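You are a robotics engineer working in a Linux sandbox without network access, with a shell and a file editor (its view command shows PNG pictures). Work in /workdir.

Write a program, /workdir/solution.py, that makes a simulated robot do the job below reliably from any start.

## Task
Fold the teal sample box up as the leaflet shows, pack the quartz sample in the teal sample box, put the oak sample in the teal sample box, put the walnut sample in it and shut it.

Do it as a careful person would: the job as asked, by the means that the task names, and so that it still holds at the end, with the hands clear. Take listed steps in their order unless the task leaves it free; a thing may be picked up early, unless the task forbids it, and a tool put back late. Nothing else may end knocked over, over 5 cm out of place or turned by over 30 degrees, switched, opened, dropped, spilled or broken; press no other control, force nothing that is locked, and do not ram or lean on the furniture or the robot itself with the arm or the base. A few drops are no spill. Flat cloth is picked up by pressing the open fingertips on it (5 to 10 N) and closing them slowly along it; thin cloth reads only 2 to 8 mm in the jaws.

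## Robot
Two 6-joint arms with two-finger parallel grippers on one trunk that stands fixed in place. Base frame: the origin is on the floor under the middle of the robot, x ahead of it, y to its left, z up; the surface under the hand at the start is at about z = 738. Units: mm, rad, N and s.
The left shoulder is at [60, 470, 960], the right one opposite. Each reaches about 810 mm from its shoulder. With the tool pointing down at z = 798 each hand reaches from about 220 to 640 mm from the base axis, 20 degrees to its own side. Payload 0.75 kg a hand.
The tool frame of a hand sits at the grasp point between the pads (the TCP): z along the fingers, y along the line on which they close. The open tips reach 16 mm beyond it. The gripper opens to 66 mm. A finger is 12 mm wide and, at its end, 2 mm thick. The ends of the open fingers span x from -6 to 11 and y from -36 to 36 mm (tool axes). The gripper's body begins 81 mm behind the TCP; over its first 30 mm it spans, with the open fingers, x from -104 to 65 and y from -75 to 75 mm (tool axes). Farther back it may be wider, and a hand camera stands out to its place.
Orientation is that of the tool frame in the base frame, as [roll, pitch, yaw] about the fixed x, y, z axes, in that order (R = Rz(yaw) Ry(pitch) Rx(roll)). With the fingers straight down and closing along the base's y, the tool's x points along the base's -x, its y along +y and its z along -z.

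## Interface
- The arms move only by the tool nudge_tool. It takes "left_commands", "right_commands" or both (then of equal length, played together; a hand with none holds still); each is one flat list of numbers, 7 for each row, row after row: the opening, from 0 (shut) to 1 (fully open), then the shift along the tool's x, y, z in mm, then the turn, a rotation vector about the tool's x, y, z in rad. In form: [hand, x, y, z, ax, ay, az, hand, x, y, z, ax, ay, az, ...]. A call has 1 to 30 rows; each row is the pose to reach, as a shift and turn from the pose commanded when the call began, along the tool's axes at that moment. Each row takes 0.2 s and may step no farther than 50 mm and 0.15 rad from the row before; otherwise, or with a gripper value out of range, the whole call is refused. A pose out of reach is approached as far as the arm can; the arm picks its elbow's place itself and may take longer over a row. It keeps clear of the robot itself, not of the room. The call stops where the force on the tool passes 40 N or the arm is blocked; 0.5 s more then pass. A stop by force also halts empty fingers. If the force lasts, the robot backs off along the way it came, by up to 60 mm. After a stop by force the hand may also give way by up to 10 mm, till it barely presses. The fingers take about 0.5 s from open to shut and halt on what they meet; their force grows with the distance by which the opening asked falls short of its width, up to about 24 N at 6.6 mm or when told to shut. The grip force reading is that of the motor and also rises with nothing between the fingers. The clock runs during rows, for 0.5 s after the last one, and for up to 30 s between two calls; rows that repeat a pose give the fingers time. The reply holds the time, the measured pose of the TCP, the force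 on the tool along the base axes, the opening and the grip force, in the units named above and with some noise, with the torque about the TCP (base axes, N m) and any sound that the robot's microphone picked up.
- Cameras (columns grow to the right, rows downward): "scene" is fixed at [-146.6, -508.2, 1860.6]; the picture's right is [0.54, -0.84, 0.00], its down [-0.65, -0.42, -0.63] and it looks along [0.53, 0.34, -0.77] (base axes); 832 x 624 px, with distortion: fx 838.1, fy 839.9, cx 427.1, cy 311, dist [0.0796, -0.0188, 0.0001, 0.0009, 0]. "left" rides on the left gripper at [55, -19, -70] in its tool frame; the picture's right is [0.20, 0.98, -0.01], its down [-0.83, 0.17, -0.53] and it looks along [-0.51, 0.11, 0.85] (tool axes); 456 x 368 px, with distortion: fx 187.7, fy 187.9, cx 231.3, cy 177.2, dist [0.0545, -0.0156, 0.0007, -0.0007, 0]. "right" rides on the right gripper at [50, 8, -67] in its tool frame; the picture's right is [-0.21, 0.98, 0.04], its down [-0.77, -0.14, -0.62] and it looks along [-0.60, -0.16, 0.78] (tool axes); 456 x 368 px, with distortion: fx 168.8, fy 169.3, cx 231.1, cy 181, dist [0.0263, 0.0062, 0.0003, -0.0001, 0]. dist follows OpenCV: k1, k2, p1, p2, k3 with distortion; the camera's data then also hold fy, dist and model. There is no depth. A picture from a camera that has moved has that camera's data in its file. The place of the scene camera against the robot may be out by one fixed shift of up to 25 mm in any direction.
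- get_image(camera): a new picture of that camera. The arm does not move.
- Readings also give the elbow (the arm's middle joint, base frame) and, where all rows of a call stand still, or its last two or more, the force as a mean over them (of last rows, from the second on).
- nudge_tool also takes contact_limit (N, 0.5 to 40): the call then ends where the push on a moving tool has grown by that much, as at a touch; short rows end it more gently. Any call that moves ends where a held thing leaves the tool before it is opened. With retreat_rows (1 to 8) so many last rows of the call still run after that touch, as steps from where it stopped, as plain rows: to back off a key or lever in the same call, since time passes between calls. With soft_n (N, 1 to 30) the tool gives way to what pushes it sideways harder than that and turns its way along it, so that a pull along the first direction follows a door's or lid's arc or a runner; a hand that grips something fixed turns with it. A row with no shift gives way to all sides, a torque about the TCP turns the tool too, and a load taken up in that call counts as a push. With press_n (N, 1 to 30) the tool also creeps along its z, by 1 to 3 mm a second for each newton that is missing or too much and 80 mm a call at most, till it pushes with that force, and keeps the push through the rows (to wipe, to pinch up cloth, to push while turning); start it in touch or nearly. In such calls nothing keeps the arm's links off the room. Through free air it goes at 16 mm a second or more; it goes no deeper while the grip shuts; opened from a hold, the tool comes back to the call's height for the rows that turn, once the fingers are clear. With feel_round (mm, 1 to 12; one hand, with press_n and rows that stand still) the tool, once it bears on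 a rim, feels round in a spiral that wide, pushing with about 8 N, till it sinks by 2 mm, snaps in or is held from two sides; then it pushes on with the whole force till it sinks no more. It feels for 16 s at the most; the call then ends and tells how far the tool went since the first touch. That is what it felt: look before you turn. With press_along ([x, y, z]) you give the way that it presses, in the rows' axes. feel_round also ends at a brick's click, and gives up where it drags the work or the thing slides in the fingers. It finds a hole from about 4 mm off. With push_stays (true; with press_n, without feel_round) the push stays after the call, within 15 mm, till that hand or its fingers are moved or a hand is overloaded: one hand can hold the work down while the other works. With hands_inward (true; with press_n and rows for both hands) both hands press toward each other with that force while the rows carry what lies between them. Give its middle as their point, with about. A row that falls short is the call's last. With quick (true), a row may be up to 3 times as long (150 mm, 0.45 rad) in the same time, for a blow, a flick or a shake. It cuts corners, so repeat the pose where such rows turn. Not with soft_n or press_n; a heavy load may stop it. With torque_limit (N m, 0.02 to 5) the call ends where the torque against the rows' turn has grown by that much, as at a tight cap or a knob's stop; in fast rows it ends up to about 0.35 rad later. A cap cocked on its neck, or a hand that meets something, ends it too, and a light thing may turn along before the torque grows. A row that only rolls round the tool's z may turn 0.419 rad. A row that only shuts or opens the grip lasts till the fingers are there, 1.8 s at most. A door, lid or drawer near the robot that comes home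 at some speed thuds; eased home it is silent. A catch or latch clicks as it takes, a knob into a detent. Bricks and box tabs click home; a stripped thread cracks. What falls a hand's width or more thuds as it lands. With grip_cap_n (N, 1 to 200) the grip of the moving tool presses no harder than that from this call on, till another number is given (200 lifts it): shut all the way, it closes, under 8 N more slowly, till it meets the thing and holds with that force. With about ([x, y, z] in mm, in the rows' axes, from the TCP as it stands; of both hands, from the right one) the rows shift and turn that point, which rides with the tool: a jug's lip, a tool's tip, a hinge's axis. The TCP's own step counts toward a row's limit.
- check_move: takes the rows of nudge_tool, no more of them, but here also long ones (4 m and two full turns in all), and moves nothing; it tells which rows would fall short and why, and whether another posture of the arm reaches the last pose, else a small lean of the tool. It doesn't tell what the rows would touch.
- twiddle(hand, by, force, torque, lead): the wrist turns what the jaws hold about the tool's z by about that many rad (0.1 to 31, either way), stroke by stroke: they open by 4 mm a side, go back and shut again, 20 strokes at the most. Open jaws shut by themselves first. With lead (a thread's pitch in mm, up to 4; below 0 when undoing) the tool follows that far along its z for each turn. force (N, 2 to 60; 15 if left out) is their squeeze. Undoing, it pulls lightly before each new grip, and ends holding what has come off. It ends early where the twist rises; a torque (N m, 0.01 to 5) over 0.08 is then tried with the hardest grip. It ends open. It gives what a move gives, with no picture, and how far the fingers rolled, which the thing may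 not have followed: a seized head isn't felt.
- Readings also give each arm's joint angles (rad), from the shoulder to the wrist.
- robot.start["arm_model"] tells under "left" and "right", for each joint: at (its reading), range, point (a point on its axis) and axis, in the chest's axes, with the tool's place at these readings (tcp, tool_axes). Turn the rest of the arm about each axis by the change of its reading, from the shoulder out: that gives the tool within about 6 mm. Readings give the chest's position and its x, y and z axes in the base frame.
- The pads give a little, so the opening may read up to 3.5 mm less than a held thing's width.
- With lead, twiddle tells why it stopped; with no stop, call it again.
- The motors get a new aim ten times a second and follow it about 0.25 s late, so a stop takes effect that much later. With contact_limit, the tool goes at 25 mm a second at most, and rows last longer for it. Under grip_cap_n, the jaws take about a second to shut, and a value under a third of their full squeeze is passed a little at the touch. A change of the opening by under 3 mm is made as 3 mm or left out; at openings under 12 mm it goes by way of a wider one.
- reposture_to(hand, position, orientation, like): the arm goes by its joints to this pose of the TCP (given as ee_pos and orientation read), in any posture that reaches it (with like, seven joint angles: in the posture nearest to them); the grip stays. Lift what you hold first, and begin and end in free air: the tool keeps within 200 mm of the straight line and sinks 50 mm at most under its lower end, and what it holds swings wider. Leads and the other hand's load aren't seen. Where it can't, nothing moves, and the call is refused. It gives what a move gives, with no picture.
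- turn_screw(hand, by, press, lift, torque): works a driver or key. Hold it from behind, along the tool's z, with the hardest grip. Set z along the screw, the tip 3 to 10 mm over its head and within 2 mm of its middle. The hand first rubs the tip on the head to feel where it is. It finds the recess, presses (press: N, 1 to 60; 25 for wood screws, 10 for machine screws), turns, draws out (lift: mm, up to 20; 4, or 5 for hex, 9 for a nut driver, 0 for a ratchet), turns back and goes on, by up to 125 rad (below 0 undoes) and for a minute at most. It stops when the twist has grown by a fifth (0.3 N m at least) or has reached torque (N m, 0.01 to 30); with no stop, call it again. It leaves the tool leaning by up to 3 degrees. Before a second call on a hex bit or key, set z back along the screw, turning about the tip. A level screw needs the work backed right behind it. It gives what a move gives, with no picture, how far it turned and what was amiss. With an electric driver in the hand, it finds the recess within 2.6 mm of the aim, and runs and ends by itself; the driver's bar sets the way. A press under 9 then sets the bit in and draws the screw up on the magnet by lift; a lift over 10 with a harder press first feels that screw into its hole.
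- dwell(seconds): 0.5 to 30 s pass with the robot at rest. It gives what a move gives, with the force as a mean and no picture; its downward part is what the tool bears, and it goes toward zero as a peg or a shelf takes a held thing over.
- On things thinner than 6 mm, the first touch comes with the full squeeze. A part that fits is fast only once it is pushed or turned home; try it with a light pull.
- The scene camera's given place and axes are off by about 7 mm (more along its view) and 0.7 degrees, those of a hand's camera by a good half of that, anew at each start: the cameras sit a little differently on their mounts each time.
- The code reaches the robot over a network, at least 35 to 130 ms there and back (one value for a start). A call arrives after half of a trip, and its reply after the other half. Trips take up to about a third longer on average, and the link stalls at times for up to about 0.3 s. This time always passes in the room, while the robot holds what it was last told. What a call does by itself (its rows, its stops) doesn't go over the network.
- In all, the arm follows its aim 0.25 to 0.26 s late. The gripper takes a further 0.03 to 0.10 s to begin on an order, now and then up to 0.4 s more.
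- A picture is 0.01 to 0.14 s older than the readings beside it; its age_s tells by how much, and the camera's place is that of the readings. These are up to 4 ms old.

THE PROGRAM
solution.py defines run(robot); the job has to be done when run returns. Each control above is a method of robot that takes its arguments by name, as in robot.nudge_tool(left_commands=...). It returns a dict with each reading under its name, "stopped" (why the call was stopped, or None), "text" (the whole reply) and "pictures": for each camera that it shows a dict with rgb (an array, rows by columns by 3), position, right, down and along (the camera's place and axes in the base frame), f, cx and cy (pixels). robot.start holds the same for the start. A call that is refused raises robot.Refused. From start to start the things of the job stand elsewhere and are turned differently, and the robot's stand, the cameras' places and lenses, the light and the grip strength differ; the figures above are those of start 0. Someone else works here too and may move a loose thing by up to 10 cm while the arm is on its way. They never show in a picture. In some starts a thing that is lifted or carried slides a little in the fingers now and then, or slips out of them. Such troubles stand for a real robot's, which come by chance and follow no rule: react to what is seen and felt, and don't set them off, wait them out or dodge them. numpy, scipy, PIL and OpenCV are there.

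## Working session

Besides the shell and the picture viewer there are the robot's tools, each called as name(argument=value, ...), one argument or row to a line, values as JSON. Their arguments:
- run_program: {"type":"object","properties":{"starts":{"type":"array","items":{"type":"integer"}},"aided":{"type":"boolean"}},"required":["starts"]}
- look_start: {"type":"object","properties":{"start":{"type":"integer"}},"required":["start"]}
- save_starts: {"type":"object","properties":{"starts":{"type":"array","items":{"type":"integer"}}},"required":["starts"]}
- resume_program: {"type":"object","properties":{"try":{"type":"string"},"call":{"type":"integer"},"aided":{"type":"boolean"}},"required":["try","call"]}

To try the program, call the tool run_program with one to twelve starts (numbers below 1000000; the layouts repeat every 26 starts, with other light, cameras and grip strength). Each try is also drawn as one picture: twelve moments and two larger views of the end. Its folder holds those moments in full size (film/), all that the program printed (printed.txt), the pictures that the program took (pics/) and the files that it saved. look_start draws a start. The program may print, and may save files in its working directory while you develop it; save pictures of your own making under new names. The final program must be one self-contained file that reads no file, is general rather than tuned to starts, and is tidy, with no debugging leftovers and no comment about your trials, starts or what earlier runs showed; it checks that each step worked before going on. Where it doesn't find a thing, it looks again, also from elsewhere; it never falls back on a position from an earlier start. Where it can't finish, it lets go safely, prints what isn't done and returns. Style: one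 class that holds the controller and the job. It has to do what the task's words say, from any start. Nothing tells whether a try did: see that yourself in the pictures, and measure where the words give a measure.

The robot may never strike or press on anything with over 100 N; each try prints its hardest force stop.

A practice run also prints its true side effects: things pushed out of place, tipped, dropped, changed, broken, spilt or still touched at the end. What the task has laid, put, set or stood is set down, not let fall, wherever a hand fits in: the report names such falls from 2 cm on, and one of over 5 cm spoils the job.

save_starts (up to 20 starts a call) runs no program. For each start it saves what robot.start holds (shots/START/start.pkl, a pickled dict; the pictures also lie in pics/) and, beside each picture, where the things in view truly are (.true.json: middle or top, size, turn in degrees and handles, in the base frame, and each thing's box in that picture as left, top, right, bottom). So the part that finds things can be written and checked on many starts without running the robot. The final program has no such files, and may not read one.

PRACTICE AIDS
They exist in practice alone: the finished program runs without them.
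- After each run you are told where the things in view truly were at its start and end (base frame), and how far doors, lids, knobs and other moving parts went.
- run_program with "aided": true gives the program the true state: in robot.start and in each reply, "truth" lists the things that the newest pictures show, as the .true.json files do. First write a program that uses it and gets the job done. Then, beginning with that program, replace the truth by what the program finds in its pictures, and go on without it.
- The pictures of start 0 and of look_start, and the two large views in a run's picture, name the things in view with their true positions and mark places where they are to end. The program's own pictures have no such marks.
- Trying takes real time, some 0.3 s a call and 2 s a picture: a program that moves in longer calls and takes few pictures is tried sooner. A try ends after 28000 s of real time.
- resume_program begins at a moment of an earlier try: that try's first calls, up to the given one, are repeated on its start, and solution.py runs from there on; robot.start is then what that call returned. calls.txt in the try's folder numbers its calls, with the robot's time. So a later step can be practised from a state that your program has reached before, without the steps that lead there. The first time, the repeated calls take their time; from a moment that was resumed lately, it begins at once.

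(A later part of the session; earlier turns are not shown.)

```bash
cd /workdir && sed -n 830,1230p box.py
```

```text
        K, distortion = lens(view)
        scaled, size = K * [[scale], [scale], [1]], tuple(int(n * scale) for n in votes.shape[::-1])
        maps = cv2.initUndistortRectifyMap(K, distortion, None, scaled, size, cv2.CV_32F)
        votes = cv2.remap(blur(votes, .4 / scale) if scale < 1 else votes, *maps, cv2.INTER_LINEAR)
        to_camera, hidden = inv(self.eye(view)), np.zeros(votes.shape, np.uint8)
        for T in filter(self.in_tray, self.samples.values()):
            block = apply(to_camera @ T, np.vstack([1.1 * SAMPLE_CORNERS, 1.1 * SAMPLE_CORNERS - 20 * UP]))
            cv2.fillConvexPoly(hidden, cv2.convexHull(self.subpixels(scaled, block)), 1, shift=4)
        return np.where(hidden, votes.clip(0), votes), scaled, to_camera

    def draw(self, poses, K, shape):
        """Where teal shows, for panel poses in a camera's frame. Cut edges are not teal."""
        mesh, R, p, owner = self.mesh, poses[:, :3, :3], poses[:, :3, 3], self.mesh['owner']
        image = np.zeros(shape, np.uint8)
        for pixels in self.subpixels(K, mesh['hull'] @ R.transpose(0, 2, 1) + p[:, None]):
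            cv2.fillConvexPoly(image, cv2.convexHull(pixels), 1, shift=4)
        quads = mesh['quad'] @ R[owner].transpose(0, 2, 1) + p[owner, None]
        centres = quads.mean(1)
        shown = (centres * np.einsum('kij,kj->ki', R[owner], mesh['out'])).sum(1) < -.25 * norm(centres, axis=1)
        eye, rays = -(p[:, None] @ R), centres[shown] @ R
        u = -eye[..., 2] / (rays[..., 2] + 1e-9)
        hits = (eye + u[..., None] * rays)[..., :2]
        hidden = ((hits @ mesh['normal'].transpose(0, 2, 1) <= mesh['limit'][:, None]).all(2) & (u > 0) & (u < 1)
                  & (np.arange(len(poses))[:, None] != owner[shown]))
        return cv2.fillPoly(image, list(self.subpixels(K, quads[shown][~hidden.any(0)])), 0, shift=4)

    def match(self, evidence, box, fold):
        poses, total = box @ panel_poses(fold), 0
        for votes, K, to_camera in evidence:
            drawn = self.draw(to_camera @ poses, K, votes.shape)
            total += cv2.mean(votes, drawn)[0] * cv2.countNonZero(drawn)
        return total

    def unexplained(self, evidence):
        """The share of the box's image in which the model and the pictures disagree."""
        poses, wrong, right = self.box @ panel_poses(self.fold), 1, 1
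        for votes, K, to_camera in evidence:
            drawn = self.draw(to_camera @ poses, K, votes.shape)
            wrong += morph(grow(drawn, 15) * (votes * (2. * drawn - 1) < -.5), cv2.MORPH_ERODE, 3).sum()
            right += (drawn * (votes > .5)).sum()
        return wrong / right

    def scan(self, evidence, *hinges):
        """Set these hinges to the angles that match best."""
        spans = [np.arange(-48 if name in EARS else 0, 121 if len(hinges) == 1 else 97, 6.) for name in hinges]
        folds = ({**self.fold, **dict(zip(hinges, angles))} for angles in itertools.product(*spans))
        self.fold = max(folds, key=lambda fold: self.match(evidence, self.box, fold))

    def refine(self, evidence, hinges, steps):
        """Climb to the best match by the box's place and turn and by these hinges."""
        ways, pivot = list(np.eye(3 + len(hinges))), 60 * LEFT
        if hinges in (FRONT, BACK):
            ways.append(ways[3] - 1.3 * ways[4])
        best = self.match(evidence, self.box, self.fold)
        for step, way in itertools.product(steps, ways):
            for change in (step * way, -step * way):
                before = best
                for _ in range(8):
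                    R = rot_z(change[2] / 170)
                    box = self.box @ pose(R, pivot - R @ pivot + change[:3] * LEVEL)
                    fold = {**self.fold, **{name: max(self.fold[name] + a, -60 if name in EARS else 0)
                                            for name, a in zip(hinges, change[3:])}}
                    score = self.match(evidence, box, fold)
                    if score <= best:
                        break
                    best, self.box, self.fold = score, box, fold
                if best > before:
                    break

    def measure(self, views, hinges):
        """Fit the box's pose and these hinges to the views; tells the share that stays unexplained."""
        self.see_samples([view for view in views if view['camera'] != 'left'])
        coarse, fine = (list(filter(None, (self.evidence(view, scale) for view in views))) for scale in (.5, 1.5))
        hinges += tuple(name for name in EARS if PANELS[name][0] in hinges)
        groups = [hinges] if hinges in (FRONT, BACK) else [[name] for name in hinges]
        for evidence, steps in ((coarse, (16, 8, 8, 4, 4, 2)), (fine, (3, 2, 1, 1, .5))):
            for group in groups:
                self.scan(evidence if len(group) == 1 else coarse, *group)
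            self.refine(evidence, hinges, steps)
        return self.unexplained(coarse)

    def inspect(self, *hinges):
        """Look at the box from four stands, and measure where it is and how these hinges stand."""
        self.jaw = dict.fromkeys(HANDS, OPEN)
        high = 130 * (self.fold['flap'] > 30)
        back = 90 * (self.fold['near back ear'] > 60 and 'near back ear' not in hinges)
        for tolerance in (.03, .06, .15):
            self.swing(left=within_reach('left', self.at([-20, 175 + back, 170 + high], tilted(-90, 35, 165))),
                       right=within_reach('right', self.at([-20, -115, 170], tilted(90, 35, 15))))
            views = self.look(*HANDS)
            self.swing(left=within_reach('left', self.at([-150, 230, 200 + high], tilted(0, 10, 90))),
                       right=within_reach('right', self.at([-150, -170, 200], tilted(0, 10, 90))))
            self.resync()
            if self.measure(views + self.look(*CAMERAS), hinges) < tolerance:
                return
        raise RuntimeError('the box does not look as it should')

    # ------------------------------------------------------------------ the samples and the table

    def spot_samples(self, view, height, area=((170, 800), (-850, 200)), held=False):
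        """The labelled blocks whose tops show at this height, each as (doubt, name, pose of its top)."""
        step, origin, eye = 1.5, np.array(area)[:, 0], self.eye(view)[:3, 3]
        image = np.log(np.float32(self.from_above(view, view['rgb'], area, step, height)) + 6)
        white = morph(image[..., 2] + .3 * image[..., 0], cv2.MORPH_CLOSE, 5)
        strips = cv2.morphologyEx(white, cv2.MORPH_TOPHAT, cv2.getStructuringElement(cv2.MORPH_ELLIPSE, (17, 17)))
        strips = blur(morph(strips, cv2.MORPH_ERODE, 4), 6)
        rings = np.array([LABEL + border(18, 5), LABEL + border(23, 9.5), border(38.3, 22.3), border(41.7, 25.7),
                          border(31, 4) + 11 * LEFT])

        def placed(x):
            return pose(rot_z(x[2] / 40), [*x[:2], height])

        def colours(x):
            pixels = np.float32((apply(placed(x), rings)[..., :2] - origin) / step).reshape(20, -1, 2)
            return cv2.remap(image, pixels[..., 1], pixels[..., 0], cv2.INTER_LINEAR).reshape(5, 4, -1, 3)

        def worth(x):
            label, around, inner, outer, top = colours(x).mean(2)
            return (np.sqrt(np.maximum(label - around, 0)[:, 2]).sum() + .7 * np.sqrt(norm(inner - outer, axis=1)).sum()
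                    - abs(inner - top.mean(0)).mean(1).sum())

        peaks = np.argwhere((strips == grow(strips, 21)) & (strips > .05))
        for peak in sorted(peaks, key=lambda p: -white[tuple(p)] - 2 * strips[tuple(p)])[:25]:
            x = max((np.r_[origin + step * peak + (rot_z(a) @ (along * AHEAD - LABEL))[:2], 40 * a]
                     for a in np.arange(0, 6.28, .175) for along in (-5, 0, 5)), key=worth)
            for size in (3, 3, 2, 2, 1, 1, 1, .5, .5):
                x = max([x, *(x + size * np.eye(3)), *(x - size * np.eye(3))], key=worth)
            label, around, inner, outer, top = colours(x)
            tint = np.median(top, (0, 1))
            off = {name: tint - np.percentile(label, 80, axis=(0, 1)) - np.log(TINTS[name]) for name in TINTS}
            unlike, name = min((np.hypot(d.mean(), 3 * d.std()), name) for name, d in off.items())
            contrast = (label - around).mean(1)[:, 2].min()
            uneven = np.percentile(abs(np.array([around, inner, top]) - tint), 85)
            edge = np.sort(norm((inner - outer).mean(1), axis=1))[1]
            if contrast > .1 and uneven < .24 and edge > .07 and unlike < .33 and (held or outer.max(2).min() > 1.9):
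                far = norm(eye - placed(x)[:3, 3]) / view['f']
                yield far + (view['camera'] != 'right') + 5 * (uneven + unlike), name, placed(x)

    def in_tray(self, T):
        return self.fold['front wall'] > 80 and abs((inv(self.box) @ T)[:2, 3]).max() < 85

    def see_samples(self, views):
        """Note where the views show samples; gives their names."""
        least = {}
        for view in views:
            for doubt, name, T in self.spot_samples(view, self.box[2, 3] + SAMPLE_TOP):
                if doubt < least.get(name, np.inf):
                    sight = (self.eye(view) - T)[:3, 3]
                    least[name], self.samples[name] = doubt, shifted(3 * self.in_tray(T) * sight / sight[2]) @ T
        return set(least)

    def find_sample(self, name):
        self.jaw['right'] = OPEN
        over_box = np.clip(self.box[:2, 3] - [0, 40], [300, -400], [470, -40])
        for x, y, closing in ((400, -330, 90), (330, -600, 30), (*over_box, 120), (520, -520, 90), (360, -330, 210)):
            self.swing(right=within_reach('right', pose(tilted(0, 0, closing), [x, y, self.box[2, 3] + 240])))
            views = self.look('right', 'scene')
            seen = self.see_samples(views)
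            self.map_table(views)
            if name in seen:
                return
        raise RuntimeError(f'the {name} sample is not to be seen')

    def map_table(self, views):
        """Mark the cells that look like the table between the box and the samples."""
        known = hull_cells(np.vstack([apply(self.box, [-200 * LEFT, 300 * LEFT]),
                                      *(apply(T, SAMPLE_CORNERS) for T in self.samples.values())]))
        for view in views:
            image = self.from_above(view, blur(view['rgb'], 1), AREA, CELL, self.box[2, 3] - 1.5)
            image = cv2.medianBlur(image, 3).clip(0)
            light = image.sum(2) + 1
            hue, bare = image / light[..., None], known & (tealness(image) < .03) & (light > 20)
            if bare.sum() < 200:
                continue
            bare &= light > .7 * np.percentile(light[bare], 80)
            ratio = light / np.median(light[bare])
            alike = ((norm(hue - np.median(hue[bare], 0), axis=2) < .022) & (abs(np.log(ratio)) < .4)
                     & (morph(ratio, cv2.MORPH_GRADIENT, 3) < .2))
            parts = cv2.connectedComponents(morph(np.uint8(alike), cv2.MORPH_OPEN, 3), connectivity=4)[1]
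            self.table |= grow(np.isin(parts, parts[bare]) & (parts > 0), 3) > 0
        self.table = morph(np.uint8(self.table | known | self.swept([self.box], .85)), cv2.MORPH_CLOSE, 9) > 0

    def swept(self, boxes, size=1):
        """The cells that the box passes over between these poses."""
        return np.any([hull_cells(np.vstack([apply(box, size * apply(T, hull)) for box in boxes]))
                       for T, hull in zip(panel_poses(self.fold), self.mesh['hull'])], 0)

    def zone(self, target):
        """The cells that the box needs on its way to a pose, and those that the folding needs."""
        x, y = GRID[..., 0] - TRAY_PLACE[0], GRID[..., 1] - TRAY_PLACE[1]
        way = self.swept([blend(self.box, target, u) for u in np.linspace(0, 1, 5)])
        return way | (abs(x - 10) < 110) & (y > -208) | (abs(x) < 20) & (y > -242)

    def can_follow(self, *poses):
        """Whether the right hand can pass through these poses without leaving their orientation."""
        other = self.balls('left', self.want['left'])
        try:
            q = self.best_posture('right', poses[0], other)
        except RuntimeError:
            return False
        for (A, B), u in itertools.product(zip(poses, poses[1:]), (.25, .5, .75, 1)):
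            q, miss, twist = self.solve('right', blend(A, B, u), q, other, 1)
            if miss > 1 or twist > .07:
                return False
        return True

    @staticmethod
    def grasps(T, upright):
        """Hand poses that close across a sample's width, the straightest first."""
        found = []
        tilts, skews = ((0,), (0,)) if upright else ((0, 10, -10, 20, -20, 30, -30, 39, -39, 47, -47), (0, 18, -18))
        for tilt, skew, flip in itertools.product(tilts, skews, (0, 180)):
            R = T[:3, :3] @ tilted(flip + skew, tilt, flip + skew + 90)
            point = T[:3, 3] - (15 - 4 * abs(R[2, 0])) * UP + 5 * R[:, 2] * LEVEL
            found.append((abs(tilt) + 2 * abs(skew) + 4 * R[0, 0], pose(R, point)))
        return [grasp for _, grasp in sorted(found, key=lambda option: option[0])]

    def holds_sample(self):
        return 41 < self.width('right') < 52

    def slid(self, name, grip):
        """How far a held sample has slid from the pose 'grip' that it had in the fingers."""
        T = self.tip('right') @ grip
        area = [(middle - 90, middle + 90) for middle in T[:2, 3]]
        found = [(doubt, *(seen - T)[:3, 3]) for doubt, kind, seen in
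                 self.spot_samples(self.look('right')[0], T[2, 3], area, held=True) if kind == name]
        return T[:3, 0] * (T[:3, 0] @ min(found)[1:]) if found else 0 * UP

    def carry(self, name, routes, upright=False):
        """Pick a sample up and set it down by one of the routes for its grasp; False if no grasp suits."""
        self.jaw['right'] = OPEN
        for _ in range(4):
            T = self.samples[name]
            plan = next(([grasp, *route] for grasp in self.grasps(T, upright) if self.can_follow(lift(grasp, 90), grasp)
                         for route in routes(grasp)
                         if self.can_follow(lift(grasp, 90), grasp, *route, lift(route[-1], 90))), None)
            if plan is None:
                return False
            self.swing(right=lift(plan[0], 90))
            if name not in self.see_samples(self.look('right')):
                self.find_sample(name)
            elif abs(apply(inv(T) @ self.samples[name], SAMPLE_CORNERS) - SAMPLE_CORNERS).max() < 10:
                break
        else:
            raise RuntimeError(f'the {name} sample does not stay where it was seen')
        grasp, *route, end = self.samples[name] @ inv(T) @ plan[0], *plan[1:]
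        self.move('right', lift(grasp, 30), grasp, hold=1)
        if self.lag('right')[2] < -7:
            raise RuntimeError('a finger came down on something')
        self.grip('right', 0, 2)
        if not self.holds_sample():
            raise RuntimeError(f'no hold on the {name} sample')
        self.carrying, grip = True, inv(self.tip('right')) @ self.samples[name]
        try:
            self.move('right', route[0])
            self.move('right', *route[1:], speed=90)
            end = shifted(-self.slid(name, grip)) @ end
            self.move('right', lift(end, (route[-1] - end)[2, 3]), lift(end, -2), speed=30, hold=1)
        except RuntimeError:
            self.grip('right', 0, 2)
            if self.holds_sample():
                here = self.goal('right')
                self.move('right', lift(here, (grasp - here)[2, 3] + 75), lift(grasp, 75), grasp)
            raise
        self.carrying = False
        self.grip('right', 57, 2)
        self.move('right', lift(end, 25), lift(end, 100), speed=90)
        self.grip('right', OPEN)
        if name not in self.see_samples(self.look('right')):
            self.find_sample(name)
        return True

    def rake(self, name):
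        """Pull a sample that lies beyond the jaws' reach toward the shoulder."""
        top = self.samples[name][:3, 3]
        away = (top - SHOULDER['right']) * LEVEL
        azimuth, behind = np.degrees(np.arctan2(away[1], away[0])), min(38, 738 - norm(away))

        def at(r, z):
            return pose(tilted(azimuth, 46, azimuth + 90), top + (behind + r) * unit(away) + z * UP)

        self.jaw['right'] = 34.
        self.swing(right=at(0, 60))
        self.move('right', at(0, -9))
        self.move('right', at(-110, -9))
        self.move('right', at(-105, -5), at(-105, 80))
        self.find_sample(name)

    def park(self, name, zone):
        """Set a sample down on a free spot of the table, outside the zone and within easy reach."""
        here, far = self.samples[name][:2, 3], norm(GRID - SHOULDER['right'][:2], axis=2)
        room = np.min([depth(~zone) - 55, depth(self.table) - 42, 535 - far, far - 260, GRID[..., 0] - 285,
                       *(norm(GRID - T[:2, 3], axis=2) - 100 for other, T in self.samples.items() if other != name)], 0)
        worth = np.minimum(room, 25) - .04 * norm(GRID - here, axis=2)
        spot = np.unravel_index(worth.argmax(), worth.shape)
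        if room[spot] < -8:
            raise RuntimeError('there is no room on the table')

        def routes(grasp):
            for a in (0, .8, -.8):
                end = pose(rot_z(a), [*GRID[spot], 0]) @ shifted([*-here, 0]) @ grasp
                height = 64 if self.in_tray(grasp) else 30
                yield [lift(grasp, height), lift(end, height), end]

        if not self.carry(name, routes):
            self.rake(name)

    def make_room(self, target):
        """Move the samples out of the way that the box takes to a pose."""
        clear = depth(~self.zone(target))
        for _ in range(12):
            near = [name for name, T in self.samples.items() if clear[tuple(cell(T[:3, 3]))] < 46 and not self.in_tray(T)]
            if not near:
                return
            name = min(near, key=lambda name: norm(self.samples[name][:3, 3] - SHOULDER['right']))
            if not self.attempt(self.park, name, self.zone(target)):
                self.find_sample(name)
        raise RuntimeError('a sample stays in the way')

    def packed(self, name):
        """Whether a sample lies in the tray and leaves room for the wings and the flap."""
        x, y, _ = apply(inv(self.box) @ self.samples[name], SAMPLE_CORNERS).T
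        return abs(x).max() < 80 and -82 < y.min() and y.max() < 93

    def free_slot(self, name):
        """The place and turn in the tray, nearest to a sample's own, that the other samples leave free."""
        own = SLOTS[name]
        others = [inv(T) @ self.box for other, T in self.samples.items() if other != name and self.in_tray(T)]
        needed = np.vstack([SAMPLE_CORNERS, *border(40, 24), *border(8, 34)])

        def cost(slot):
            points = apply(pose(rot_z(np.radians(slot[2])), [*slot[:2], 0]), needed)
            gap = min([(abs(apply(T, points)[:, :2]) - [40, 24]).max(1).min() for T in others] + [4])
            return norm(np.subtract(slot, own)) - 100 * gap

        return min([own, *itertools.product(np.linspace(-38, 38, 9), np.linspace(-38, 38, 9), (0, 90))], key=cost)

    def put_in(self, name):
        x, y, turn = self.free_slot(name)

        def routes(grasp):
            here, inside = inv(self.box) @ grasp, self.in_tray(grasp)
            floor, edge = here[2, 3] + 3 * (not inside), np.clip(here[:2, 3], -155, 155)
            over_wall = [] if inside else [(*edge, 30), (*edge, 64), (*np.clip(edge, -25, 25), 64)]
            for R in sorted((tilted(0, 0, turn + a) for a in (90, 270)), key=lambda R: -R[:, 0] @ here[:3, 0]):
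                yield [lift(grasp, 30), *(self.at(p + floor * UP, R) for p in (*over_wall, (.7 * x, .7 * y, 30), (x, y, 0)))]

        if not self.carry(name, routes, upright=True):
            self.park(name, self.zone(self.box))

    def pack(self, name):
        for _ in range(8):
            self.inspect()
            self.find_sample(name)
            if self.packed(name) or self.attempt(self.put_in, name) and self.packed(name):
                return
        raise RuntimeError(f'the {name} sample does not go into the box')

    # ------------------------------------------------------------------ sliding the box

    def drag(self, target):
        """Slide the box to a pose with the fingertips pressed on it."""
        def far(hand, point):
            return max(norm((apply(box, point) - SHOULDER[hand])[:2]) for box in (self.box, target))

        spots = {}
        for hand, y in (('left', 250), ('right', -125 if self.fold['front wall'] < 20 else -55)):
            spot = np.array([np.clip(330 - apply(self.box, y * LEFT)[0], -25, 70), y, 1.5])
            if far(hand, spot) < 690:
                spots[hand] = spot
        if len(spots) < 2:
            spot = np.array([0, 65, 1.5])
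            spots = {min(HANDS, key=lambda hand: far(hand, spot)): spot}

        def on(hand, u, z=0):
            return lift(self.reaching(hand, apply(blend(self.box, target, u), spots[hand]), 90 + 20 * SIDE[hand]), z)

        def go(stations, **options):
            self.path(**options, **{hand: [on(hand, *station) for station in stations] for hand in spots})

        self.jaw = dict.fromkeys(HANDS, 0.)
        self.swing(**{hand: on(hand, 0, 70) if hand in spots else pose(tilted(0, 0, 90 + 20 * side), [300, -300 * side, 950])
                      for hand, side in SIDE.items()})
        go([(0, 12)], speed=120, later=True)
        go([(0, 0)], speed=30)
        self.force.update(dict.fromkeys(spots, -13 * UP))
        go([(0, 0)], hold=2)
        ends = {hand: (on(hand, 1) + self.tip(hand) - self.goal(hand))[:3, 3] for hand in spots}
        for k in range(7):
            short = {hand: (ends[hand] - self.tip(hand)[:3, 3]) * LEVEL for hand in spots}
            if k and max(map(norm, short.values())) < 4:
                break
            for hand in spots:
                self.force[hand] = self.force[hand] + 3 * short[hand] / (norm(short[hand]) + 6)
            go([(u, 0) for u in ((1, 1) if k else (.25, .5, .75, 1))], speed=70)
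        self.force.update(dict.fromkeys(spots, 0 * UP))
        go([(1, 0)], hold=2)
        go([(1, 130)], speed=150)

    def stands_at(self, target, slack):
        off = inv(target) @ self.box
```

```bash
cd /workdir && sed -n 1230,1620p box.py; cat dev2.py chain.py
```

```text
        off = inv(target) @ self.box
        return abs(off[0, 3]) < slack and abs(off[1, 3]) < 1.7 * slack and abs(off[1, 0]) < slack / 150

    def place_blank(self):
        """Find the things, calibrate, and slide the flat blank to where both hands can work on it."""
        for _ in range(3):
            views = self.find_blank()
            self.calibrate(views, (40, 30, 25, 20, 15, 12, 10, 8, 6, 4, 3, 2, 2))
            if self.survey(views, ((90, 35, 40, 260), (90, 15, 90, 190), (130, 25, 170, 260))):
                break
        for name in SLOTS:
            if name not in self.samples:
                self.find_sample(name)
        for _ in range(7):
            target = shifted([*TRAY_PLACE, self.box[2, 3]])
            self.make_room(target)
            if not self.stands_at(target, 9):
                self.attempt(self.drag, target)
            views = self.find_blank()
            self.see_samples(views)
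            if self.stands_at(target, 9) and self.survey(views, (
                    (130, 25, 170, 260), (20, 30, 140, 240), (90, 15, 90, 190),
                    (90, 35, 40, 260), (30, 10, -10, 240), (0, 0, 90, 300))):
                return
        raise RuntimeError('the flat box cannot be brought into place')

    def bring(self, x, y):
        target = shifted([x, y, self.box[2, 3]])
        for _ in range(6):
            self.make_room(target)
            if self.stands_at(target, 12):
                return
            self.attempt(self.drag, target)
            self.inspect()
        raise RuntimeError('the box does not slide')

    # ------------------------------------------------------------------ folding

    def lift_edge(self, hand, crease, out, length, R, push):
        """Raise a flat panel by pushing a fingertip's corner against its cut edge; tells whether the corner held."""
        def at(a, r, z):
            return self.one_finger(crease + (length + r) * turned(out, UP, a) + z * UP, R, out)

        self.move(hand, at(0, 9, 14), speed=120, later=True)
        self.move(hand, at(0, 8, 1), at(0, 8, -3), speed=25, later=True)
        self.exert(hand, -7 * UP, 2)
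        z = -4 - self.lag(hand)[2]
        self.force[hand] = 0 * UP
        if z < -6.5:  # the finger is beyond the table's edge
            self.inset = min(self.inset + 35, 140)
            self.move(hand, at(0, 12, -3), at(0, 12, 14))
            return False
        self.move(hand, at(0, 8, z), at(0, 8, z + 4), at(0, 5, z), at(0, -1, z), speed=25)
        for share in (.6, 1):
            self.push(hand, -share * push * out)
            self.work(hand, at(0, -1, z), hold=2)
        r, z = -1 - self.lag(hand) @ out, z - self.lag(hand)[2]
        holding = -push * out + 3 * unit((self.goal(hand)[:3, 3] - SHOULDER[hand]) * LEVEL) @ self.box[:3, :3]
        self.push(hand, holding + 1.5 * UP)
        self.work(hand, at(0, r, z + 1), speed=max(z + 4, abs(r + 1), 1) / 2.2, gentle=True, rate=.13, later=True)
        self.push(hand, holding + 180 / length * UP)
        for a, speed in ((6, .2), (16, .3), (32, .4)):
            self.work(hand, at(a, r, z), speed=length * speed, rate=.1, later=a < 32)
        held = self.lag(hand) @ out < 10 + length / 15
        self.push(hand, 0 * UP)
        self.work(hand, *[at(32, r, z + 6 * (not held)) for r in (3, 12, 25)], rate=7)
        return held

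    def fold_flat(self, name, most, effort):
        """Get a finger under a panel that lies on the table and fold it over to the angle 'most'."""
        hand, along, first, last, spot, push = FLAT_FOLDS[name]
        _, crease, out, outline = PANELS[name]
        if name == 'front wall':
            chord = on_front(self.fold[name], self.fold['wall top'], 50) - crease
        else:
            chord = ((outline @ out[:2]).max() - crease @ out) * turned(out, UP, self.fold[name])
        other, edge = OTHER[hand], abs(np.cross(out, UP))
        crease, low = crease + along * edge, -edge * np.sign(edge @ first)
        length, angle = norm(chord), np.degrees(np.arctan2(chord[2], chord @ out))

        def way(a):
            return turned(out, UP, a)

        def fingers(a):
            return facing(unit(first) + min(a / 80, 1) * (unit(last) - unit(first)), low)

        def at(a, extra=0):
            """The finger's inner face against the panel's edge, with its tip a little past that."""
            R = fingers(a)
            shank = unit(unit(edge * (R[:, 2] @ edge) - R[:, 2]) + .07 * out)
            rim = crease + length * way(a) - 1.5 * way(a + 90)
            past = shank * min(12, (rim[2] + 1) / shank[2]) if shank @ way(a + 90) > 0 else 12 * way(a)
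            return self.one_finger(rim + extra * out - past, R, out)

        self.finger_y[hand] = FINGER_CORNERS[0, 1] * np.sign(fingers(0)[:, 1] @ out)
        self.jaw, pin = {hand: OPEN, other: 0.}, self.pinning(other, *spot)
        self.swing(**{other: lift(pin, 80), hand: lift(at(angle, 8), 70)})
        self.pin(other, pin, 22)
        corner = facing(edge * np.clip(edge @ first / -first[2], -.55, .55) - .11 * out - UP, low - .15 * out)
        under = chord[2] > (7 if effort == 1 else 13) or self.lift_edge(hand, crease, out, length, corner, effort * push)
        if under:
            angle = max(angle, 9)
            self.move(hand, lift(at(angle, 10), 12), speed=120)
            self.move(hand, at(angle, 10), at(angle, -2), speed=30)
            self.push(hand, -5 * out)
            self.work(hand, at(angle, -2), hold=1)
            stages = np.linspace(angle, most, int((most - angle) / 35) + 2)
            for a, b in zip(stages, stages[1:]):
                self.push(hand, CREASE_MOMENT / length * way(b + 80) - 4 * out * (b < 70))
                self.work(hand, *[at(x, -2 * (b < 70)) for x in np.linspace(a, b, 5)[1:]])
            if most > 140:
                self.bear(hand, way(most + 90), 16)
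            self.push(hand, 0 * UP)
            self.work(hand, *map(at, np.linspace(most, .4 * most, 7)[1:]))
        self.rise(70, hand)
        self.finger_y[hand] = 0.
        self.unpin(other)
        return under

    def start_fold(self, name):
        """Start a fold by pinning the panel flat and tipping the rest of the box up by the opposite side."""
        _, crease, out, _ = PANELS[name]
        pin = self.at(crease + 6 * out + [0, 50 if 'side' in name else 225, 4], facing([0, -.45, -1], -LEFT))

        def at(a):
            wall = turned(UP, out, a / 2)
            return self.at(91.5 * out + 183 * turned(-out, UP, a) + 28 * wall - 30 * LEFT, facing(.4 * LEFT - wall, LEFT))

        self.jaw = {'left': 0., 'right': 50.}
        self.swing(left=lift(pin, 90), right=lift(at(0), 70))
        self.pin('left', pin, 20)
        self.move('right', at(0), speed=100)
        self.grip('right', 0)
        for force, angles in ((3, (10, 20, 30, 40)), (0, (30, 20, 10, 0))):
            self.force['right'] = force * UP
            self.move('right', *map(at, angles))
        self.grip('right', 50)
        self.rise(70, 'right')
        self.unpin('left')

    def fold_ear(self, name, most):
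        """Hold a standing side with one hand and sweep its ear inward with the other."""
        side, crease, out, _ = PANELS[name]
        _, wall, outward, _ = PANELS[side]
        hand = 'left' if out[1] > 0 else 'right'
        other = OTHER[hand]

        def at(a):
            point = wall + crease + 28 * UP + 40 * turned(out, -outward, a) - 12 * turned(out, -outward, a + 90)
            T = self.reaching(hand, apply(self.box, point), 90)
            return lift(T, 4.5 * abs(T[2, 0]))

        hold = self.at(wall - 25 * out + 28 * UP, facing((.6 if 'far' in name else .3) * out - UP, SIDE[other] * LEFT))
        self.jaw, start = {hand: 0., other: 50.}, self.fold[name] - 20
        self.swing(**{other: lift(hold, 60), hand: lift(at(start), 60)})
        self.path(speed=100, **{other: hold, hand: at(start)})
        self.grip(other, 0)
        self.exert(other, -8 * UP, 2)
        self.move(hand, *map(at, np.linspace(start, most, 12)[1:]), hold=3)
        self.move(hand, *map(at, np.linspace(most, 70, 6)[1:]))
        self.exert(other, 0 * UP, 2)
        self.grip(other, 50)
        self.rise(70, *HANDS)

    def crease(self, name, most, aim, least):
        """Fold a panel over to 'most' and farther, until it springs back to about 'aim', or at last to 'least'."""
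        x, y = LID_PLACE if PANELS[name][0] == 'lid' else TRAY_PLACE
        folds, started = 0, False
        for effort in (1, 1, .9, 1.1, .8, 1, .7, 1.15, .9, 1.1, 1, .8):
            if self.fold[name] > (aim - 4 if folds < 3 else least):
                return
            reach = 0 if name in ('near side', 'near wing') and self.fold[name] < 20 else \
                66 if 'near' in name or name == 'front wall' else 105
            self.bring(x + max(0, self.inset - reach), y)
            started = name in ('far side', 'far wing', 'near wing') and self.fold[name] < 4 and not started
            if started:
                self.attempt(self.start_fold, name)
                self.inspect(name)
                continue
            folded = self.attempt(self.fold_ear, name, most) if name in EARS else \
                self.attempt(self.fold_flat, name, most, effort)
            self.inspect(*(FRONT if name in FRONT else [name]))
            if folded and self.fold[name] > .7 * aim:
                folds, most = folds + 1, min(most + 1.3 * (aim - self.fold[name]), 185)
        if self.fold[name] < least:
            raise RuntimeError(f'the {name} does not stay folded')

    def roll_front(self):
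        """Stand the front wall up and roll the inner wall over the ears and down."""
        def at(point, lean, width=40):
            return self.astride(point + 35 * AHEAD, lean, -width)

        def way(a):
            return turned(-LEFT, UP, a)

        roll, pin = self.fold['wall top'], self.pinning('left', 15, 50)
        top = np.array([0, -95.5, 51])
        rising = [on_front(a, roll, 21, 3) for a in np.linspace(self.fold['front wall'] - 18, 92, 5)]
        self.jaw = {'left': 0., 'right': 40.}
        self.swing(left=lift(pin, 80), right=at(rising[0] + [0, -50, 90], 35))
        self.pin('left', pin, 20)
        self.move('right', at(rising[0] - 50 * LEFT, 35), at(rising[0], 35), speed=120)
        self.push('right', 3 * LEFT)
        self.work('right', *[at(point, 35) for point in rising[1:]])
        for a, y, z in ((120, 5, -4), (145, 3.5, -7), (147, -1, -7), (155, -2, -9), (168, -2, -10), (180, -2, -10)):
            if a > 85 + 2 * roll:
                self.push('right', [0, y, z])
                self.work('right', at(top + 28 * way(a) - 2.5 * way(a + 90), 35 - (a - 90) / 7), speed=20, rate=2)
        for a, lean, r in ((15, 22, 21), (30, 18, 22), (45, 12, 26), (60, 4, 34), (69, -6, 44)):
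            point = top + 6 * LEFT + r * way(180 + a) - 1.5 * way(270 + a)
            width = (point[1] + 98) / np.cos(np.radians(lean)) + 2 + 7 * (lean < 0)
            self.push('right', 11 * way(260 + a) * UP - 2 * (1 - a / 45) * LEFT)
            self.work('right', at(point, lean, width), speed=30, jaw={'right': width})
        # Squeeze the two walls low down, and rock them, so that the tabs scrape along the floor to their slots.
        self.push('right', 0 * UP)
        self.work('right', at([0, -88, 9], -6, 0), jaw={'right': 0}, hold=3)
        for _ in range(4):
            for lean in (8, -8):
                self.work('right', at([0, -93 + lean / 3, 9], lean, 0), speed=30)
            if self.width('right') < 14:
                break
        self.work('right', self.at([35, -93, 10], facing([-.22, 0, -1], -AHEAD)))
        self.grip('right', 13, 3)
        self.unpin('left')
        self.press_tabs()

    def press_tabs(self):
        """With the right jaws round the double wall, press on its top until the tabs click home."""
        brow = self.at([-72, -92, 54], facing([.3, -.4, -.87], AHEAD))
        self.swing(left=shifted([0, 60, 60]) @ brow)
        self.move('left', lift(brow, 15), brow)
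        for force in (10, 18, 23, 23):
            self.force['left'] = -force * UP
            self.move('left', lift(brow, -2), hold=2)
            if force > 10 and self.clicks < 2:
                self.grip('right', 0, 3)
                self.grip('right', 13, 3)
        self.unpin('left')
        self.grip('right', 40, 3)
        self.rise(100, 'right')

    def lock_front(self):
        for _ in range(5):
            self.bring(TRAY_PLACE[0] + max(0, self.inset - 66), TRAY_PLACE[1])
            self.clicks = 0
            self.attempt(self.roll_front)
            self.inspect(*FRONT)
            if self.fold['front wall'] > 80 and (self.clicks or self.fold['wall top'] > 75):
                self.fold.update(dict.fromkeys((*FRONT, 'near front ear', 'far front ear'), 90.))
                return
        raise RuntimeError('the tabs of the inner wall do not lock')

    def lift_lid(self, most):
        """Bend the back wall up by the lid's near wing, so that the fingers fit under the lid."""
        def at(wall, lid):
            return self.at(on_lid(wall, lid, 75, -18) - 85 * AHEAD, facing([0, (wall + lid) / 170, -1], LEFT))

        pin, wall, lid = self.pinning('right', -30, 0), self.fold['back wall'], self.fold['lid']
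        self.jaw = {'left': 40., 'right': 0.}
        self.swing(right=lift(pin, 90), left=lift(at(wall, lid), 70))
        self.pin('right', pin, 18)
        self.move('left', at(wall, lid), speed=100)
        self.grip('left', 0)
        self.move('left', *[at(a, lid + 3) for a in np.linspace(wall, most, 7)[1:]])
        self.move('left', *[at(most - less, lid) for less in (14, 28, 42)])
        self.grip('left', 40)
        self.rise(80, 'left')
        self.unpin('right')

    def stand_lid(self, pin):
        """Pin the tray with the right hand and push the lid from behind until the back wall stands."""
        wall, lid = self.fold['back wall'], self.fold['lid']
        start = on_lid(wall, lid, 150, 25)
        lean = -min(70, 40 + .4 * start[2])
        self.jaw = dict.fromkeys(HANDS, 0.)
        self.swing(right=lift(pin, 70), left=self.astride([0, 380, 240], lean))
        self.pin('right', pin, 14)
        self.move('left', self.astride([0, 380, start[2]], lean), self.astride(start, lean), speed=120)
        for station in ((45, 20, 150), (60, 20, 130), (75, 22, 100), (90, 22, 70)):
            if station[0] + station[1] > min(wall + lid, 100):
                self.move('left', self.astride(on_lid(*station), -70))

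    def raise_back(self):
        self.stand_lid(self.at([0, -25, 3], facing([.1, .45, -1], -AHEAD)))
        way_out = (0, 200, 90), (0, 340, 120), (0, 340, 260), (0, 200, 280)
        self.move('left', *[self.astride(point, -70) for point in way_out], speed=100)
        self.unpin('right')

    def lid_height(self):
        return on_lid(self.fold['back wall'], self.fold['lid'], 150)[2]

    def fold_back(self):
        for most in (66, 74, 80, 80, 80):
            if self.lid_height() < 42:
                self.attempt(self.lift_lid, most)
                self.inspect(*BACK)
            if self.lid_height() >= 42:
                raised = self.attempt(self.raise_back)
                self.inspect(*BACK)
                if raised and self.lid_height() > 60:
                    return
        raise RuntimeError('the back wall does not come up')

    def tuck_lid(self):
        """Bring the lid over the tray, pinch its flap in behind the front wall and press it down."""
        self.stand_lid(self.astride([0, -82, 55], 60))
        back = self.box[:3, 1]
        self.force['left'] = -2 * back - 2 * UP
        self.move('left', *[self.astride(on_lid(90, a, r), lean)
                            for a, r, lean in ((35, 62, -60), (48, 55, -45), (60, 52, -25))], speed=40)
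        self.move('left', self.astride(on_lid(90, 61, 52), -20, 60), jaw={'left': 60})
        self.move('left', self.astride(on_lid(90, 62, 52), -37, 60), speed=40)
        self.force = {'left': -2 * UP, 'right': 0 * UP}
        self.work('right', self.goal('right'), hold=2)
        self.move('right', self.astride([0, -90, 60], 60), self.astride([0, -150, 75], 55))
        self.move('right', self.astride([0, -150, 190], 10), speed=120)

        def pinch(lid, flap, above=0, **options):
            """One finger on the lid and one on the flap, for these folds."""
            top, way = on_lid(90, lid, 158), 90 + lid + flap
            span = top - on_lid(90, lid, 183, 0) - 25 * turned(LEFT, UP, way) - 2 * turned(LEFT, UP, way - 90)
            T = self.astride(top + above * UP, np.degrees(np.arctan2(span[2], span[1])), -norm(span))
            self.work('right', T, jaw={'right': norm(span)}, **options)

        flap, squeeze = min(self.fold['flap'], 70), 0
        pinch(62, flap - 25, 35)
        pinch(72, flap - 25, speed=30)
        pinch(72, flap, speed=20)
        for lid, fold in ((72, flap + 10), (72, flap / 2 + 55), (72, 98), *[(72, 104)] * 3, (75, 104), (77, 104), (80, 102)):
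            squeeze = np.clip(squeeze + .12 * (fold - flap) + .13 * (self.lag('right') - self.lag('left'))[1], 0, 14)
            self.force, flap = {'left': -squeeze * back - 2 * UP, 'right': squeeze * (back - .15 * UP)}, fold
            pinch(lid, fold, speed=20, hold=1)
        self.force = {'left': -2 * UP, 'right': 0 * UP}
        self.work('right', self.astride(on_lid(90, 80, 158), 0, -55), jaw={'right': 55}, rate=3)
        self.unpin('left')
        self.move('right', self.astride(on_lid(90, 90, 158, 3.5), 0, -55), speed=15)
        self.bear('right', -UP, 15)
        self.unpin('right')

    # ------------------------------------------------------------------ the job

    def attempt(self, step, *arguments):
        """Run a step and let go if it fails; tells whether it ran through."""
        try:
            outcome = step(*arguments)
            return outcome is None or outcome
        except RuntimeError as trouble:
            print(f'{step.__name__.replace("_", " ")}: {trouble}')
            self.let_go()
            self.resync()
            return False

    def fold_box(self):
        self.crease('near side', 172, 90, 75)
        self.crease('far side', 185, 90, 75)
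        self.crease('far front ear', 170, 90, 80)
        self.crease('near front ear', 176, 90, 80)
        self.crease('front wall', 110, 42, 30)
        self.lock_front()
        self.crease('far back ear', 172, 91, 78)
        self.crease('near back ear', 178, 91, 78)
        self.crease('far wing', 162, 92, 82)
        self.crease('near wing', 162, 92, 82)
        self.crease('flap', 110, 56, 48)
        self.fold_back()

    def shut(self):
        for _ in range(4):
            self.attempt(self.tuck_lid)
            self.inspect(*BACK)
            if self.fold['back wall'] > 80 and self.lid_height() < 62:
                return
        raise RuntimeError('the lid does not stay down')

    def run(self):
        steps = [('lay out the flat box', self.place_blank), ('fold the box up', self.fold_box),
                 *((f'pack the {name} sample', functools.partial(self.pack, name)) for name in SLOTS),
                 ('shut the box', self.shut)]
        for done, (_, step) in enumerate(steps):
            try:
                step()
            except RuntimeError as trouble:
                self.let_go()
                print(f'Stopped: {trouble}. Not done: {", ".join(name for name, _ in steps[done:])}.')
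                return
        print('The box is folded, packed and shut.')


def run(robot):
    BoxPacker(robot).run()
"""logging wrapper round box.BoxPacker"""
import pickle,os,sys,traceback,glob
import box
from box import *
np.set_printoptions(linewidth=200,suppress=True,precision=1)
SHORT={'near side':'Ls','far side':'Rs','near front ear':'Lfe','far front ear':'Rfe','near back ear':'Lbe','far back ear':'Rbe','front wall':'fw','wall top':'wt','inner wall':'iw','back wall':'bw','lid':'lid','near wing':'Lw','far wing':'Rw','flap':'flap','base':'base'}
LONG={v:k for k,v in SHORT.items()}
def angles(r): return {SHORT[t['name'][16:].replace('left','near').replace('right','far').replace('lid ','')]:t['now'] for t in r.get('truth',[]) if 'now' in t}
def true_box(things):
    th={t['name'][16:]:t for t in things if t['name'].startswith('teal')}
    M={'':(0,0),'left side':(-91.5,0),'right side':(91.5,0),'front wall':(0,-96.5),'back wall':(0,96.6)}; ks=[k for k in M if k in th]
    if len(ks)<2: return None
    A=np.array([[*M[k],0] for k in ks]); B=np.array([th[k].get('pivot',th[k]['centre']) for k in ks]); a=A-A.mean(0); b=B-B.mean(0)
    y=np.arctan2((a[:,0]*b[:,1]-a[:,1]*b[:,0]).sum(),(a[:,:2]*b[:,:2]).sum())
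    return pose(rot_z(y),B.mean(0)-rot_z(y)@A.mean(0))
def load(run):
    out=[]
    with open(glob.glob(f'/workdir/runs/{run}/log.pkl')[0],'rb') as f:
        while True:
            try: out.append(pickle.load(f))
            except (EOFError,pickle.UnpicklingError): return out
def adopt(s,state):
    s.__dict__.update(state)
    if 'fw' in s.fold: s.fold={LONG[k]:v for k,v in s.fold.items()}
    s.table=np.zeros(GRID.shape[:2],bool)|(s.table>0)
def felt(s,h):
    q=s.joints(h); bend=min((p+SAG*gravity(h,q)-q for p in postures(h,s.cmd[h])),key=norm); w=1/np.array([.25,3.9,2.3,.35,1.,.06])
    return np.linalg.lstsq(s.leverage(h,q).T*1e-3*w[:,None],STIFFNESS*bend*w,rcond=None)[0]
class X(BoxPacker):
    calls=0; tag=''; gauge=np.eye(4); pending=None
    def __init__(s,robot):
        super().__init__(robot); s.f=open('log.pkl','wb'); s.m=open('marks.pkl','wb'); s.txt=open('log.txt','w'); s.seen={}; s.things={}; s.old={}; s.where={}
        pickle.dump(dict(kind='start',r=robot.start),s.f)
        box.print=lambda *a:s.say(f'<{s.calls} !',re.sub(r' \(the readings.*|; the comm.*','',str(a[0]))[:150]+'>')
    def say(s,*a): print(*a,file=s.txt,flush=True,end=' ')
    def state(s,*also): return {k:v for k,v in s.__dict__.items() if k in also or k not in('robot','f','m','txt','last','outline','mesh','table','pending','things','seen','where')}
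    def flush(s):
        if s.pending: pickle.dump(dict(s.pending,state=s.state()),s.f); s.f.flush(); s.pending=None
    def send(s):
        try: super().send()
        finally: s.flush()
    def call(s,control,**a):
        s.flush()
        try: r=super().call(control,**a)
        finally: s.calls+=1
        pic=control=='get_image'; s.pending=dict(kind='pic' if pic else 'move',r=r,last=s.last if pic else r,n=s.calls,cam=a.get('camera'))
        if control!='nudge_tool': s.flush()
        else: s.things={}
        s.seen.update(angles(r)); s.things.update({t['name']:t for t in r.get('truth',[])})
        for n in SLOTS:
            t=s.things.get(n+' sample')
            if t:
                c=np.array(t['centre'])
                if n in s.where and not s.carrying and norm(c-s.where[n])>12: s.say(f'({s.calls} {n} moved {norm(c-s.where[n]):.0f})')
                s.where[n]=c
        for l in r['text'].split('\n'):
            if 'heard' in l or 'leant' in l: s.say(f'({s.calls} {l[:60]})')
        if r['stopped'] and 'left the tool' in r['stopped']: s.say(f'({s.calls} left tool)')
        return r
    def attempt(s,step,*a):
        s.tag={'start_fold':'pre','fold_flat':'','fold_ear':''}.get(step.__name__,step.__name__)+(SHORT.get(a[0],a[0][0]) if a and isinstance(a[0],str) else '')
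        if step.__name__ in('park','put_in'): s.say(s.tag)
        ok=super().attempt(step,*a)
        if not ok: s.tag+='?'
        return ok
    def calibrate(s,*a):
        f=super().calibrate(*a); B=true_box(s.things.values())
        if B is not None: s.gauge=s.box@inv(B)
        s.say(f'cal{f:.2f}'); return f
    def slid(s,name,grip):
        d=super().slid(name,grip); t=s.things.get(name+' sample'); T=s.tip('right')@grip
        s.say('slid%s'%('%.0f'%(d@T[:3,0]) if d.any() else '-')+('/%.0f'%((apply(s.gauge,t['centre'])-T[:3,3])@T[:3,0])+(' tilt%.0f'%t['tilt'] if (t.get('tilt') or 0)>3 else '') if t else '')); return d
    def rake(s,n): s.say('rake'); super().rake(n)
    def lift_edge(s,*a):
        i=s.inset; r=super().lift_edge(*a); s.say('edge' if s.inset>i else 'poke%s%.0f'%('+' if r else '-',s.seen.get(s.tag,0))); return r
    def measure(s,views,hinges):
        pickle.dump(dict(kind='measure',n=s.calls,hinges=hinges,state=s.state(),last=s.last),s.f)
        u=super().measure(views,hinges); B=true_box(s.things.values()); D=inv(s.gauge@B)@s.box if B is not None else np.eye(4); out=[]
        for n in PANELS:
            k=SHORT[n]; t=s.seen.get(k); v=s.fold[n]
            if k=='wt' and t is not None: t=(t+s.seen.get('iw',t))/2
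            if k in('iw','base'): continue
            if n in hinges: out.append((k if k not in s.tag else '')+f'{v:.0f}'+(f'/{t:.0f}' if t is not None and abs(t-v)>2.5 else ''))
            elif t is not None and abs(t-v)>6 and abs(t-s.old.get(k,0))>2 and t>0: out.append(f'{k}{v:.0f}/{t:.0f}')
            if t is not None: s.old[k]=t
        out+=[f'{k}{v:+.0f}' for k,v in zip('XYA',(D[0,3],D[1,3],150*D[1,0])) if abs(v)>3]+[f'u{1000*u:.0f}']*int(u>.004)
        s.say(s.tag+':'+','.join(out)); s.tag=''; s.mark(); return u
    def mark(s):
        pickle.dump(dict(kind='mark',last={k:v for k,v in s.last.items() if k not in('pictures','truth')},state=s.state('table'),n=s.calls),s.m); s.m.flush(); s.say(f'[{s.calls}]')
    def place_blank(s): super().place_blank(); s.mark()
    def restore(s,run):
        E=[]
        for d in glob.glob(f'/workdir/runs/{run}*'):
            with open(d+('/marks.pkl' if os.path.exists(d+'/marks.pkl') else '/log.pkl'),'rb') as f:
                with contextlib.suppress(EOFError):
                    while True: E+=[e for e in [pickle.load(f)] if e['kind']=='mark']
        e=min(E,key=lambda e:sum(abs(np.array(e['last'][k])-s.last[k]).sum() for k in ('left_ee_pos','right_ee_pos'))+.3*abs(e['last']['t']-s.last['t']))
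        adopt(s,e['state']); s.say('restored',e['n'])
def guarded(job):
    def run(robot):
        if 'left' not in robot.start.get('pictures',{}) or 'right' not in robot.start['pictures']:
            robot.start['pictures']=pickle.load(open('/workdir/shots/0/start.pkl','rb'))['pictures']
        s=X(robot)
        try: job(s)
        except Exception as e: s.say('EXC',repr(e)[:300],[(f.name,f.lineno) for f in traceback.extract_tb(e.__traceback__)][1:])
        s.flush(); s.say('END',s.calls)
    return run
import sys; sys.path.insert(0,'/workdir')
from dev2 import *
@guarded
def run(s): s.run()
```

```bash
cd /workdir && cat tools/m2.py; cat tools/plot.py; cat vf.sh; ls runs | tail -20; du -sh runs; df -h . | tail -1
```

```text
# m2.py run.. : offline re-run of measure()
import sys,time; sys.path.insert(0,'/workdir')
from dev2 import *
class Fake:
    start=pickle.load(open('/workdir/shots/0/start.pkl','rb'))
def cases(run):
    L=load(run); s=BoxPacker(Fake); s.gauge=np.eye(4); V=[]; seen={}; things={}; new=any(e['kind']=='measure' for e in L)
    for e in L[1:]:
        if 'r' in e: seen.update(angles(e['r']))
        if e['kind']=='pic':
            s.last=e['last']; adopt(s,e['state']); V=V[-4:]+[s.view(e['cam'],e['r']['pictures'][e['cam']])]; things.update({t['name']:t for t in e['r'].get('truth',[])})
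        if e['kind']=='measure' or not new and e['kind']=='pic' and 'moved' in e['state'] and ''.join(v['camera'][0] for v in V)=='lrlrs':
            s.last=e['last']; adopt(s,e['state']); s.fold=dict(s.fold)
            yield s,V,e['hinges'] if new else tuple(LONG[k] for k in s.moved[:2]),dict(seen,wt=(seen.get('wt',0)+seen.get('iw',0))/2),true_box(things.values()),e['n']
        if e['kind']=='move' and not(V and V[-1]['camera']=='right'): things={}
def report(s,hinges,seen,B,n,u):
    D=inv(s.gauge@B)@s.box if B is not None else np.eye(4)
    return f'{n}:'+','.join([f"{SHORT[k]}{s.fold[k]:.0f}"+(f"/{seen[SHORT[k]]:.0f}" if abs(s.fold[k]-seen.get(SHORT[k],s.fold[k]))>2.5 else '') for k in hinges]+[f'{k}{v:+.0f}' for k,v in zip('XYA',(D[0,3],D[1,3],150*D[1,0])) if abs(v)>3]+[f'u{1000*u:.0f}']*int(u>.002))
if __name__=='__main__':
  for run in sys.argv[1:]:
    out=[]; t=time.time()
    for s,V,hinges,seen,B,n in cases(run):
        if os.environ.get('PAIRS') and len(hinges)==1: continue
        out.append(report(s,hinges,seen,B,n,s.measure(V,hinges)))
    print(run,' '.join(out),f'{(time.time()-t)/len(out):.1f}s',flush=True)
import numpy as np,cv2
def plots(rows,fn,w=1200,h=130):
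    out=[]
    for name,series in rows:
        im=np.full((h,w,3),255,np.uint8); lo=min(np.nanmin(s) for s in series); hi=max(np.nanmax(s) for s in series)+1e-9
        Y=lambda v:int(h-5-(v-lo)/(hi-lo)*(h-10))
        if lo<0<hi: cv2.line(im,(0,Y(0)),(w,Y(0)),(200,200,200))
        for s,c in zip(series,[(255,0,0),(0,0,255),(0,160,0),(0,0,0),(200,0,200)]):
            cv2.polylines(im,[np.int32([[i*w/len(s),Y(v)] for i,v in enumerate(s)])],False,c,1,cv2.LINE_AA)
        cv2.putText(im,f'{name} {lo:.1f}..{hi:.1f}',(3,12),0,.45,(0,0,0)); im[-1]=0; out.append(im)
    cv2.imwrite(fn,np.vstack(out))
def grid(ims,n,fn,scale=1):
    ims=[cv2.resize(i,None,fx=scale,fy=scale,interpolation=cv2.INTER_AREA) for i in ims]
    h=max(i.shape[0] for i in ims); w=max(i.shape[1] for i in ims)
    G=np.zeros((h*-(-len(ims)//n),w*n,3),np.uint8)
    for k,i in enumerate(ims): G[k//n*h:k//n*h+i.shape[0],k%n*w:k%n*w+i.shape[1]]=i
    cv2.imwrite(fn,G[...,::-1])
#!/bin/bash
# vf.sh [run]: history of every start of a run (dev2 log); M=1 keeps the marks
r=${1:-$(ls /workdir/runs | sort -V | tail -1)}; for d in $(ls -d /workdir/runs/${r%%_*}_start${2:-*} | sort -V); do echo -n "== $(basename $d): "; if [ -n "$M" ]; then cat $d/log.txt; else sed -E 's/\[[0-9]+\] //g' $d/log.txt; fi; echo; done
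075_start12
076_start12
077_start14
077_start26
077_start27
077_start37
078_start37
079_start37
081_start13
081_start18
081_start52
081_start6
082_start18
083_start18
084_start10
084_start2
084_start5
084_start7
084_start8
084_start9
5.7G	runs
/dev/vda        252G  7.4G   74G  10% /
```

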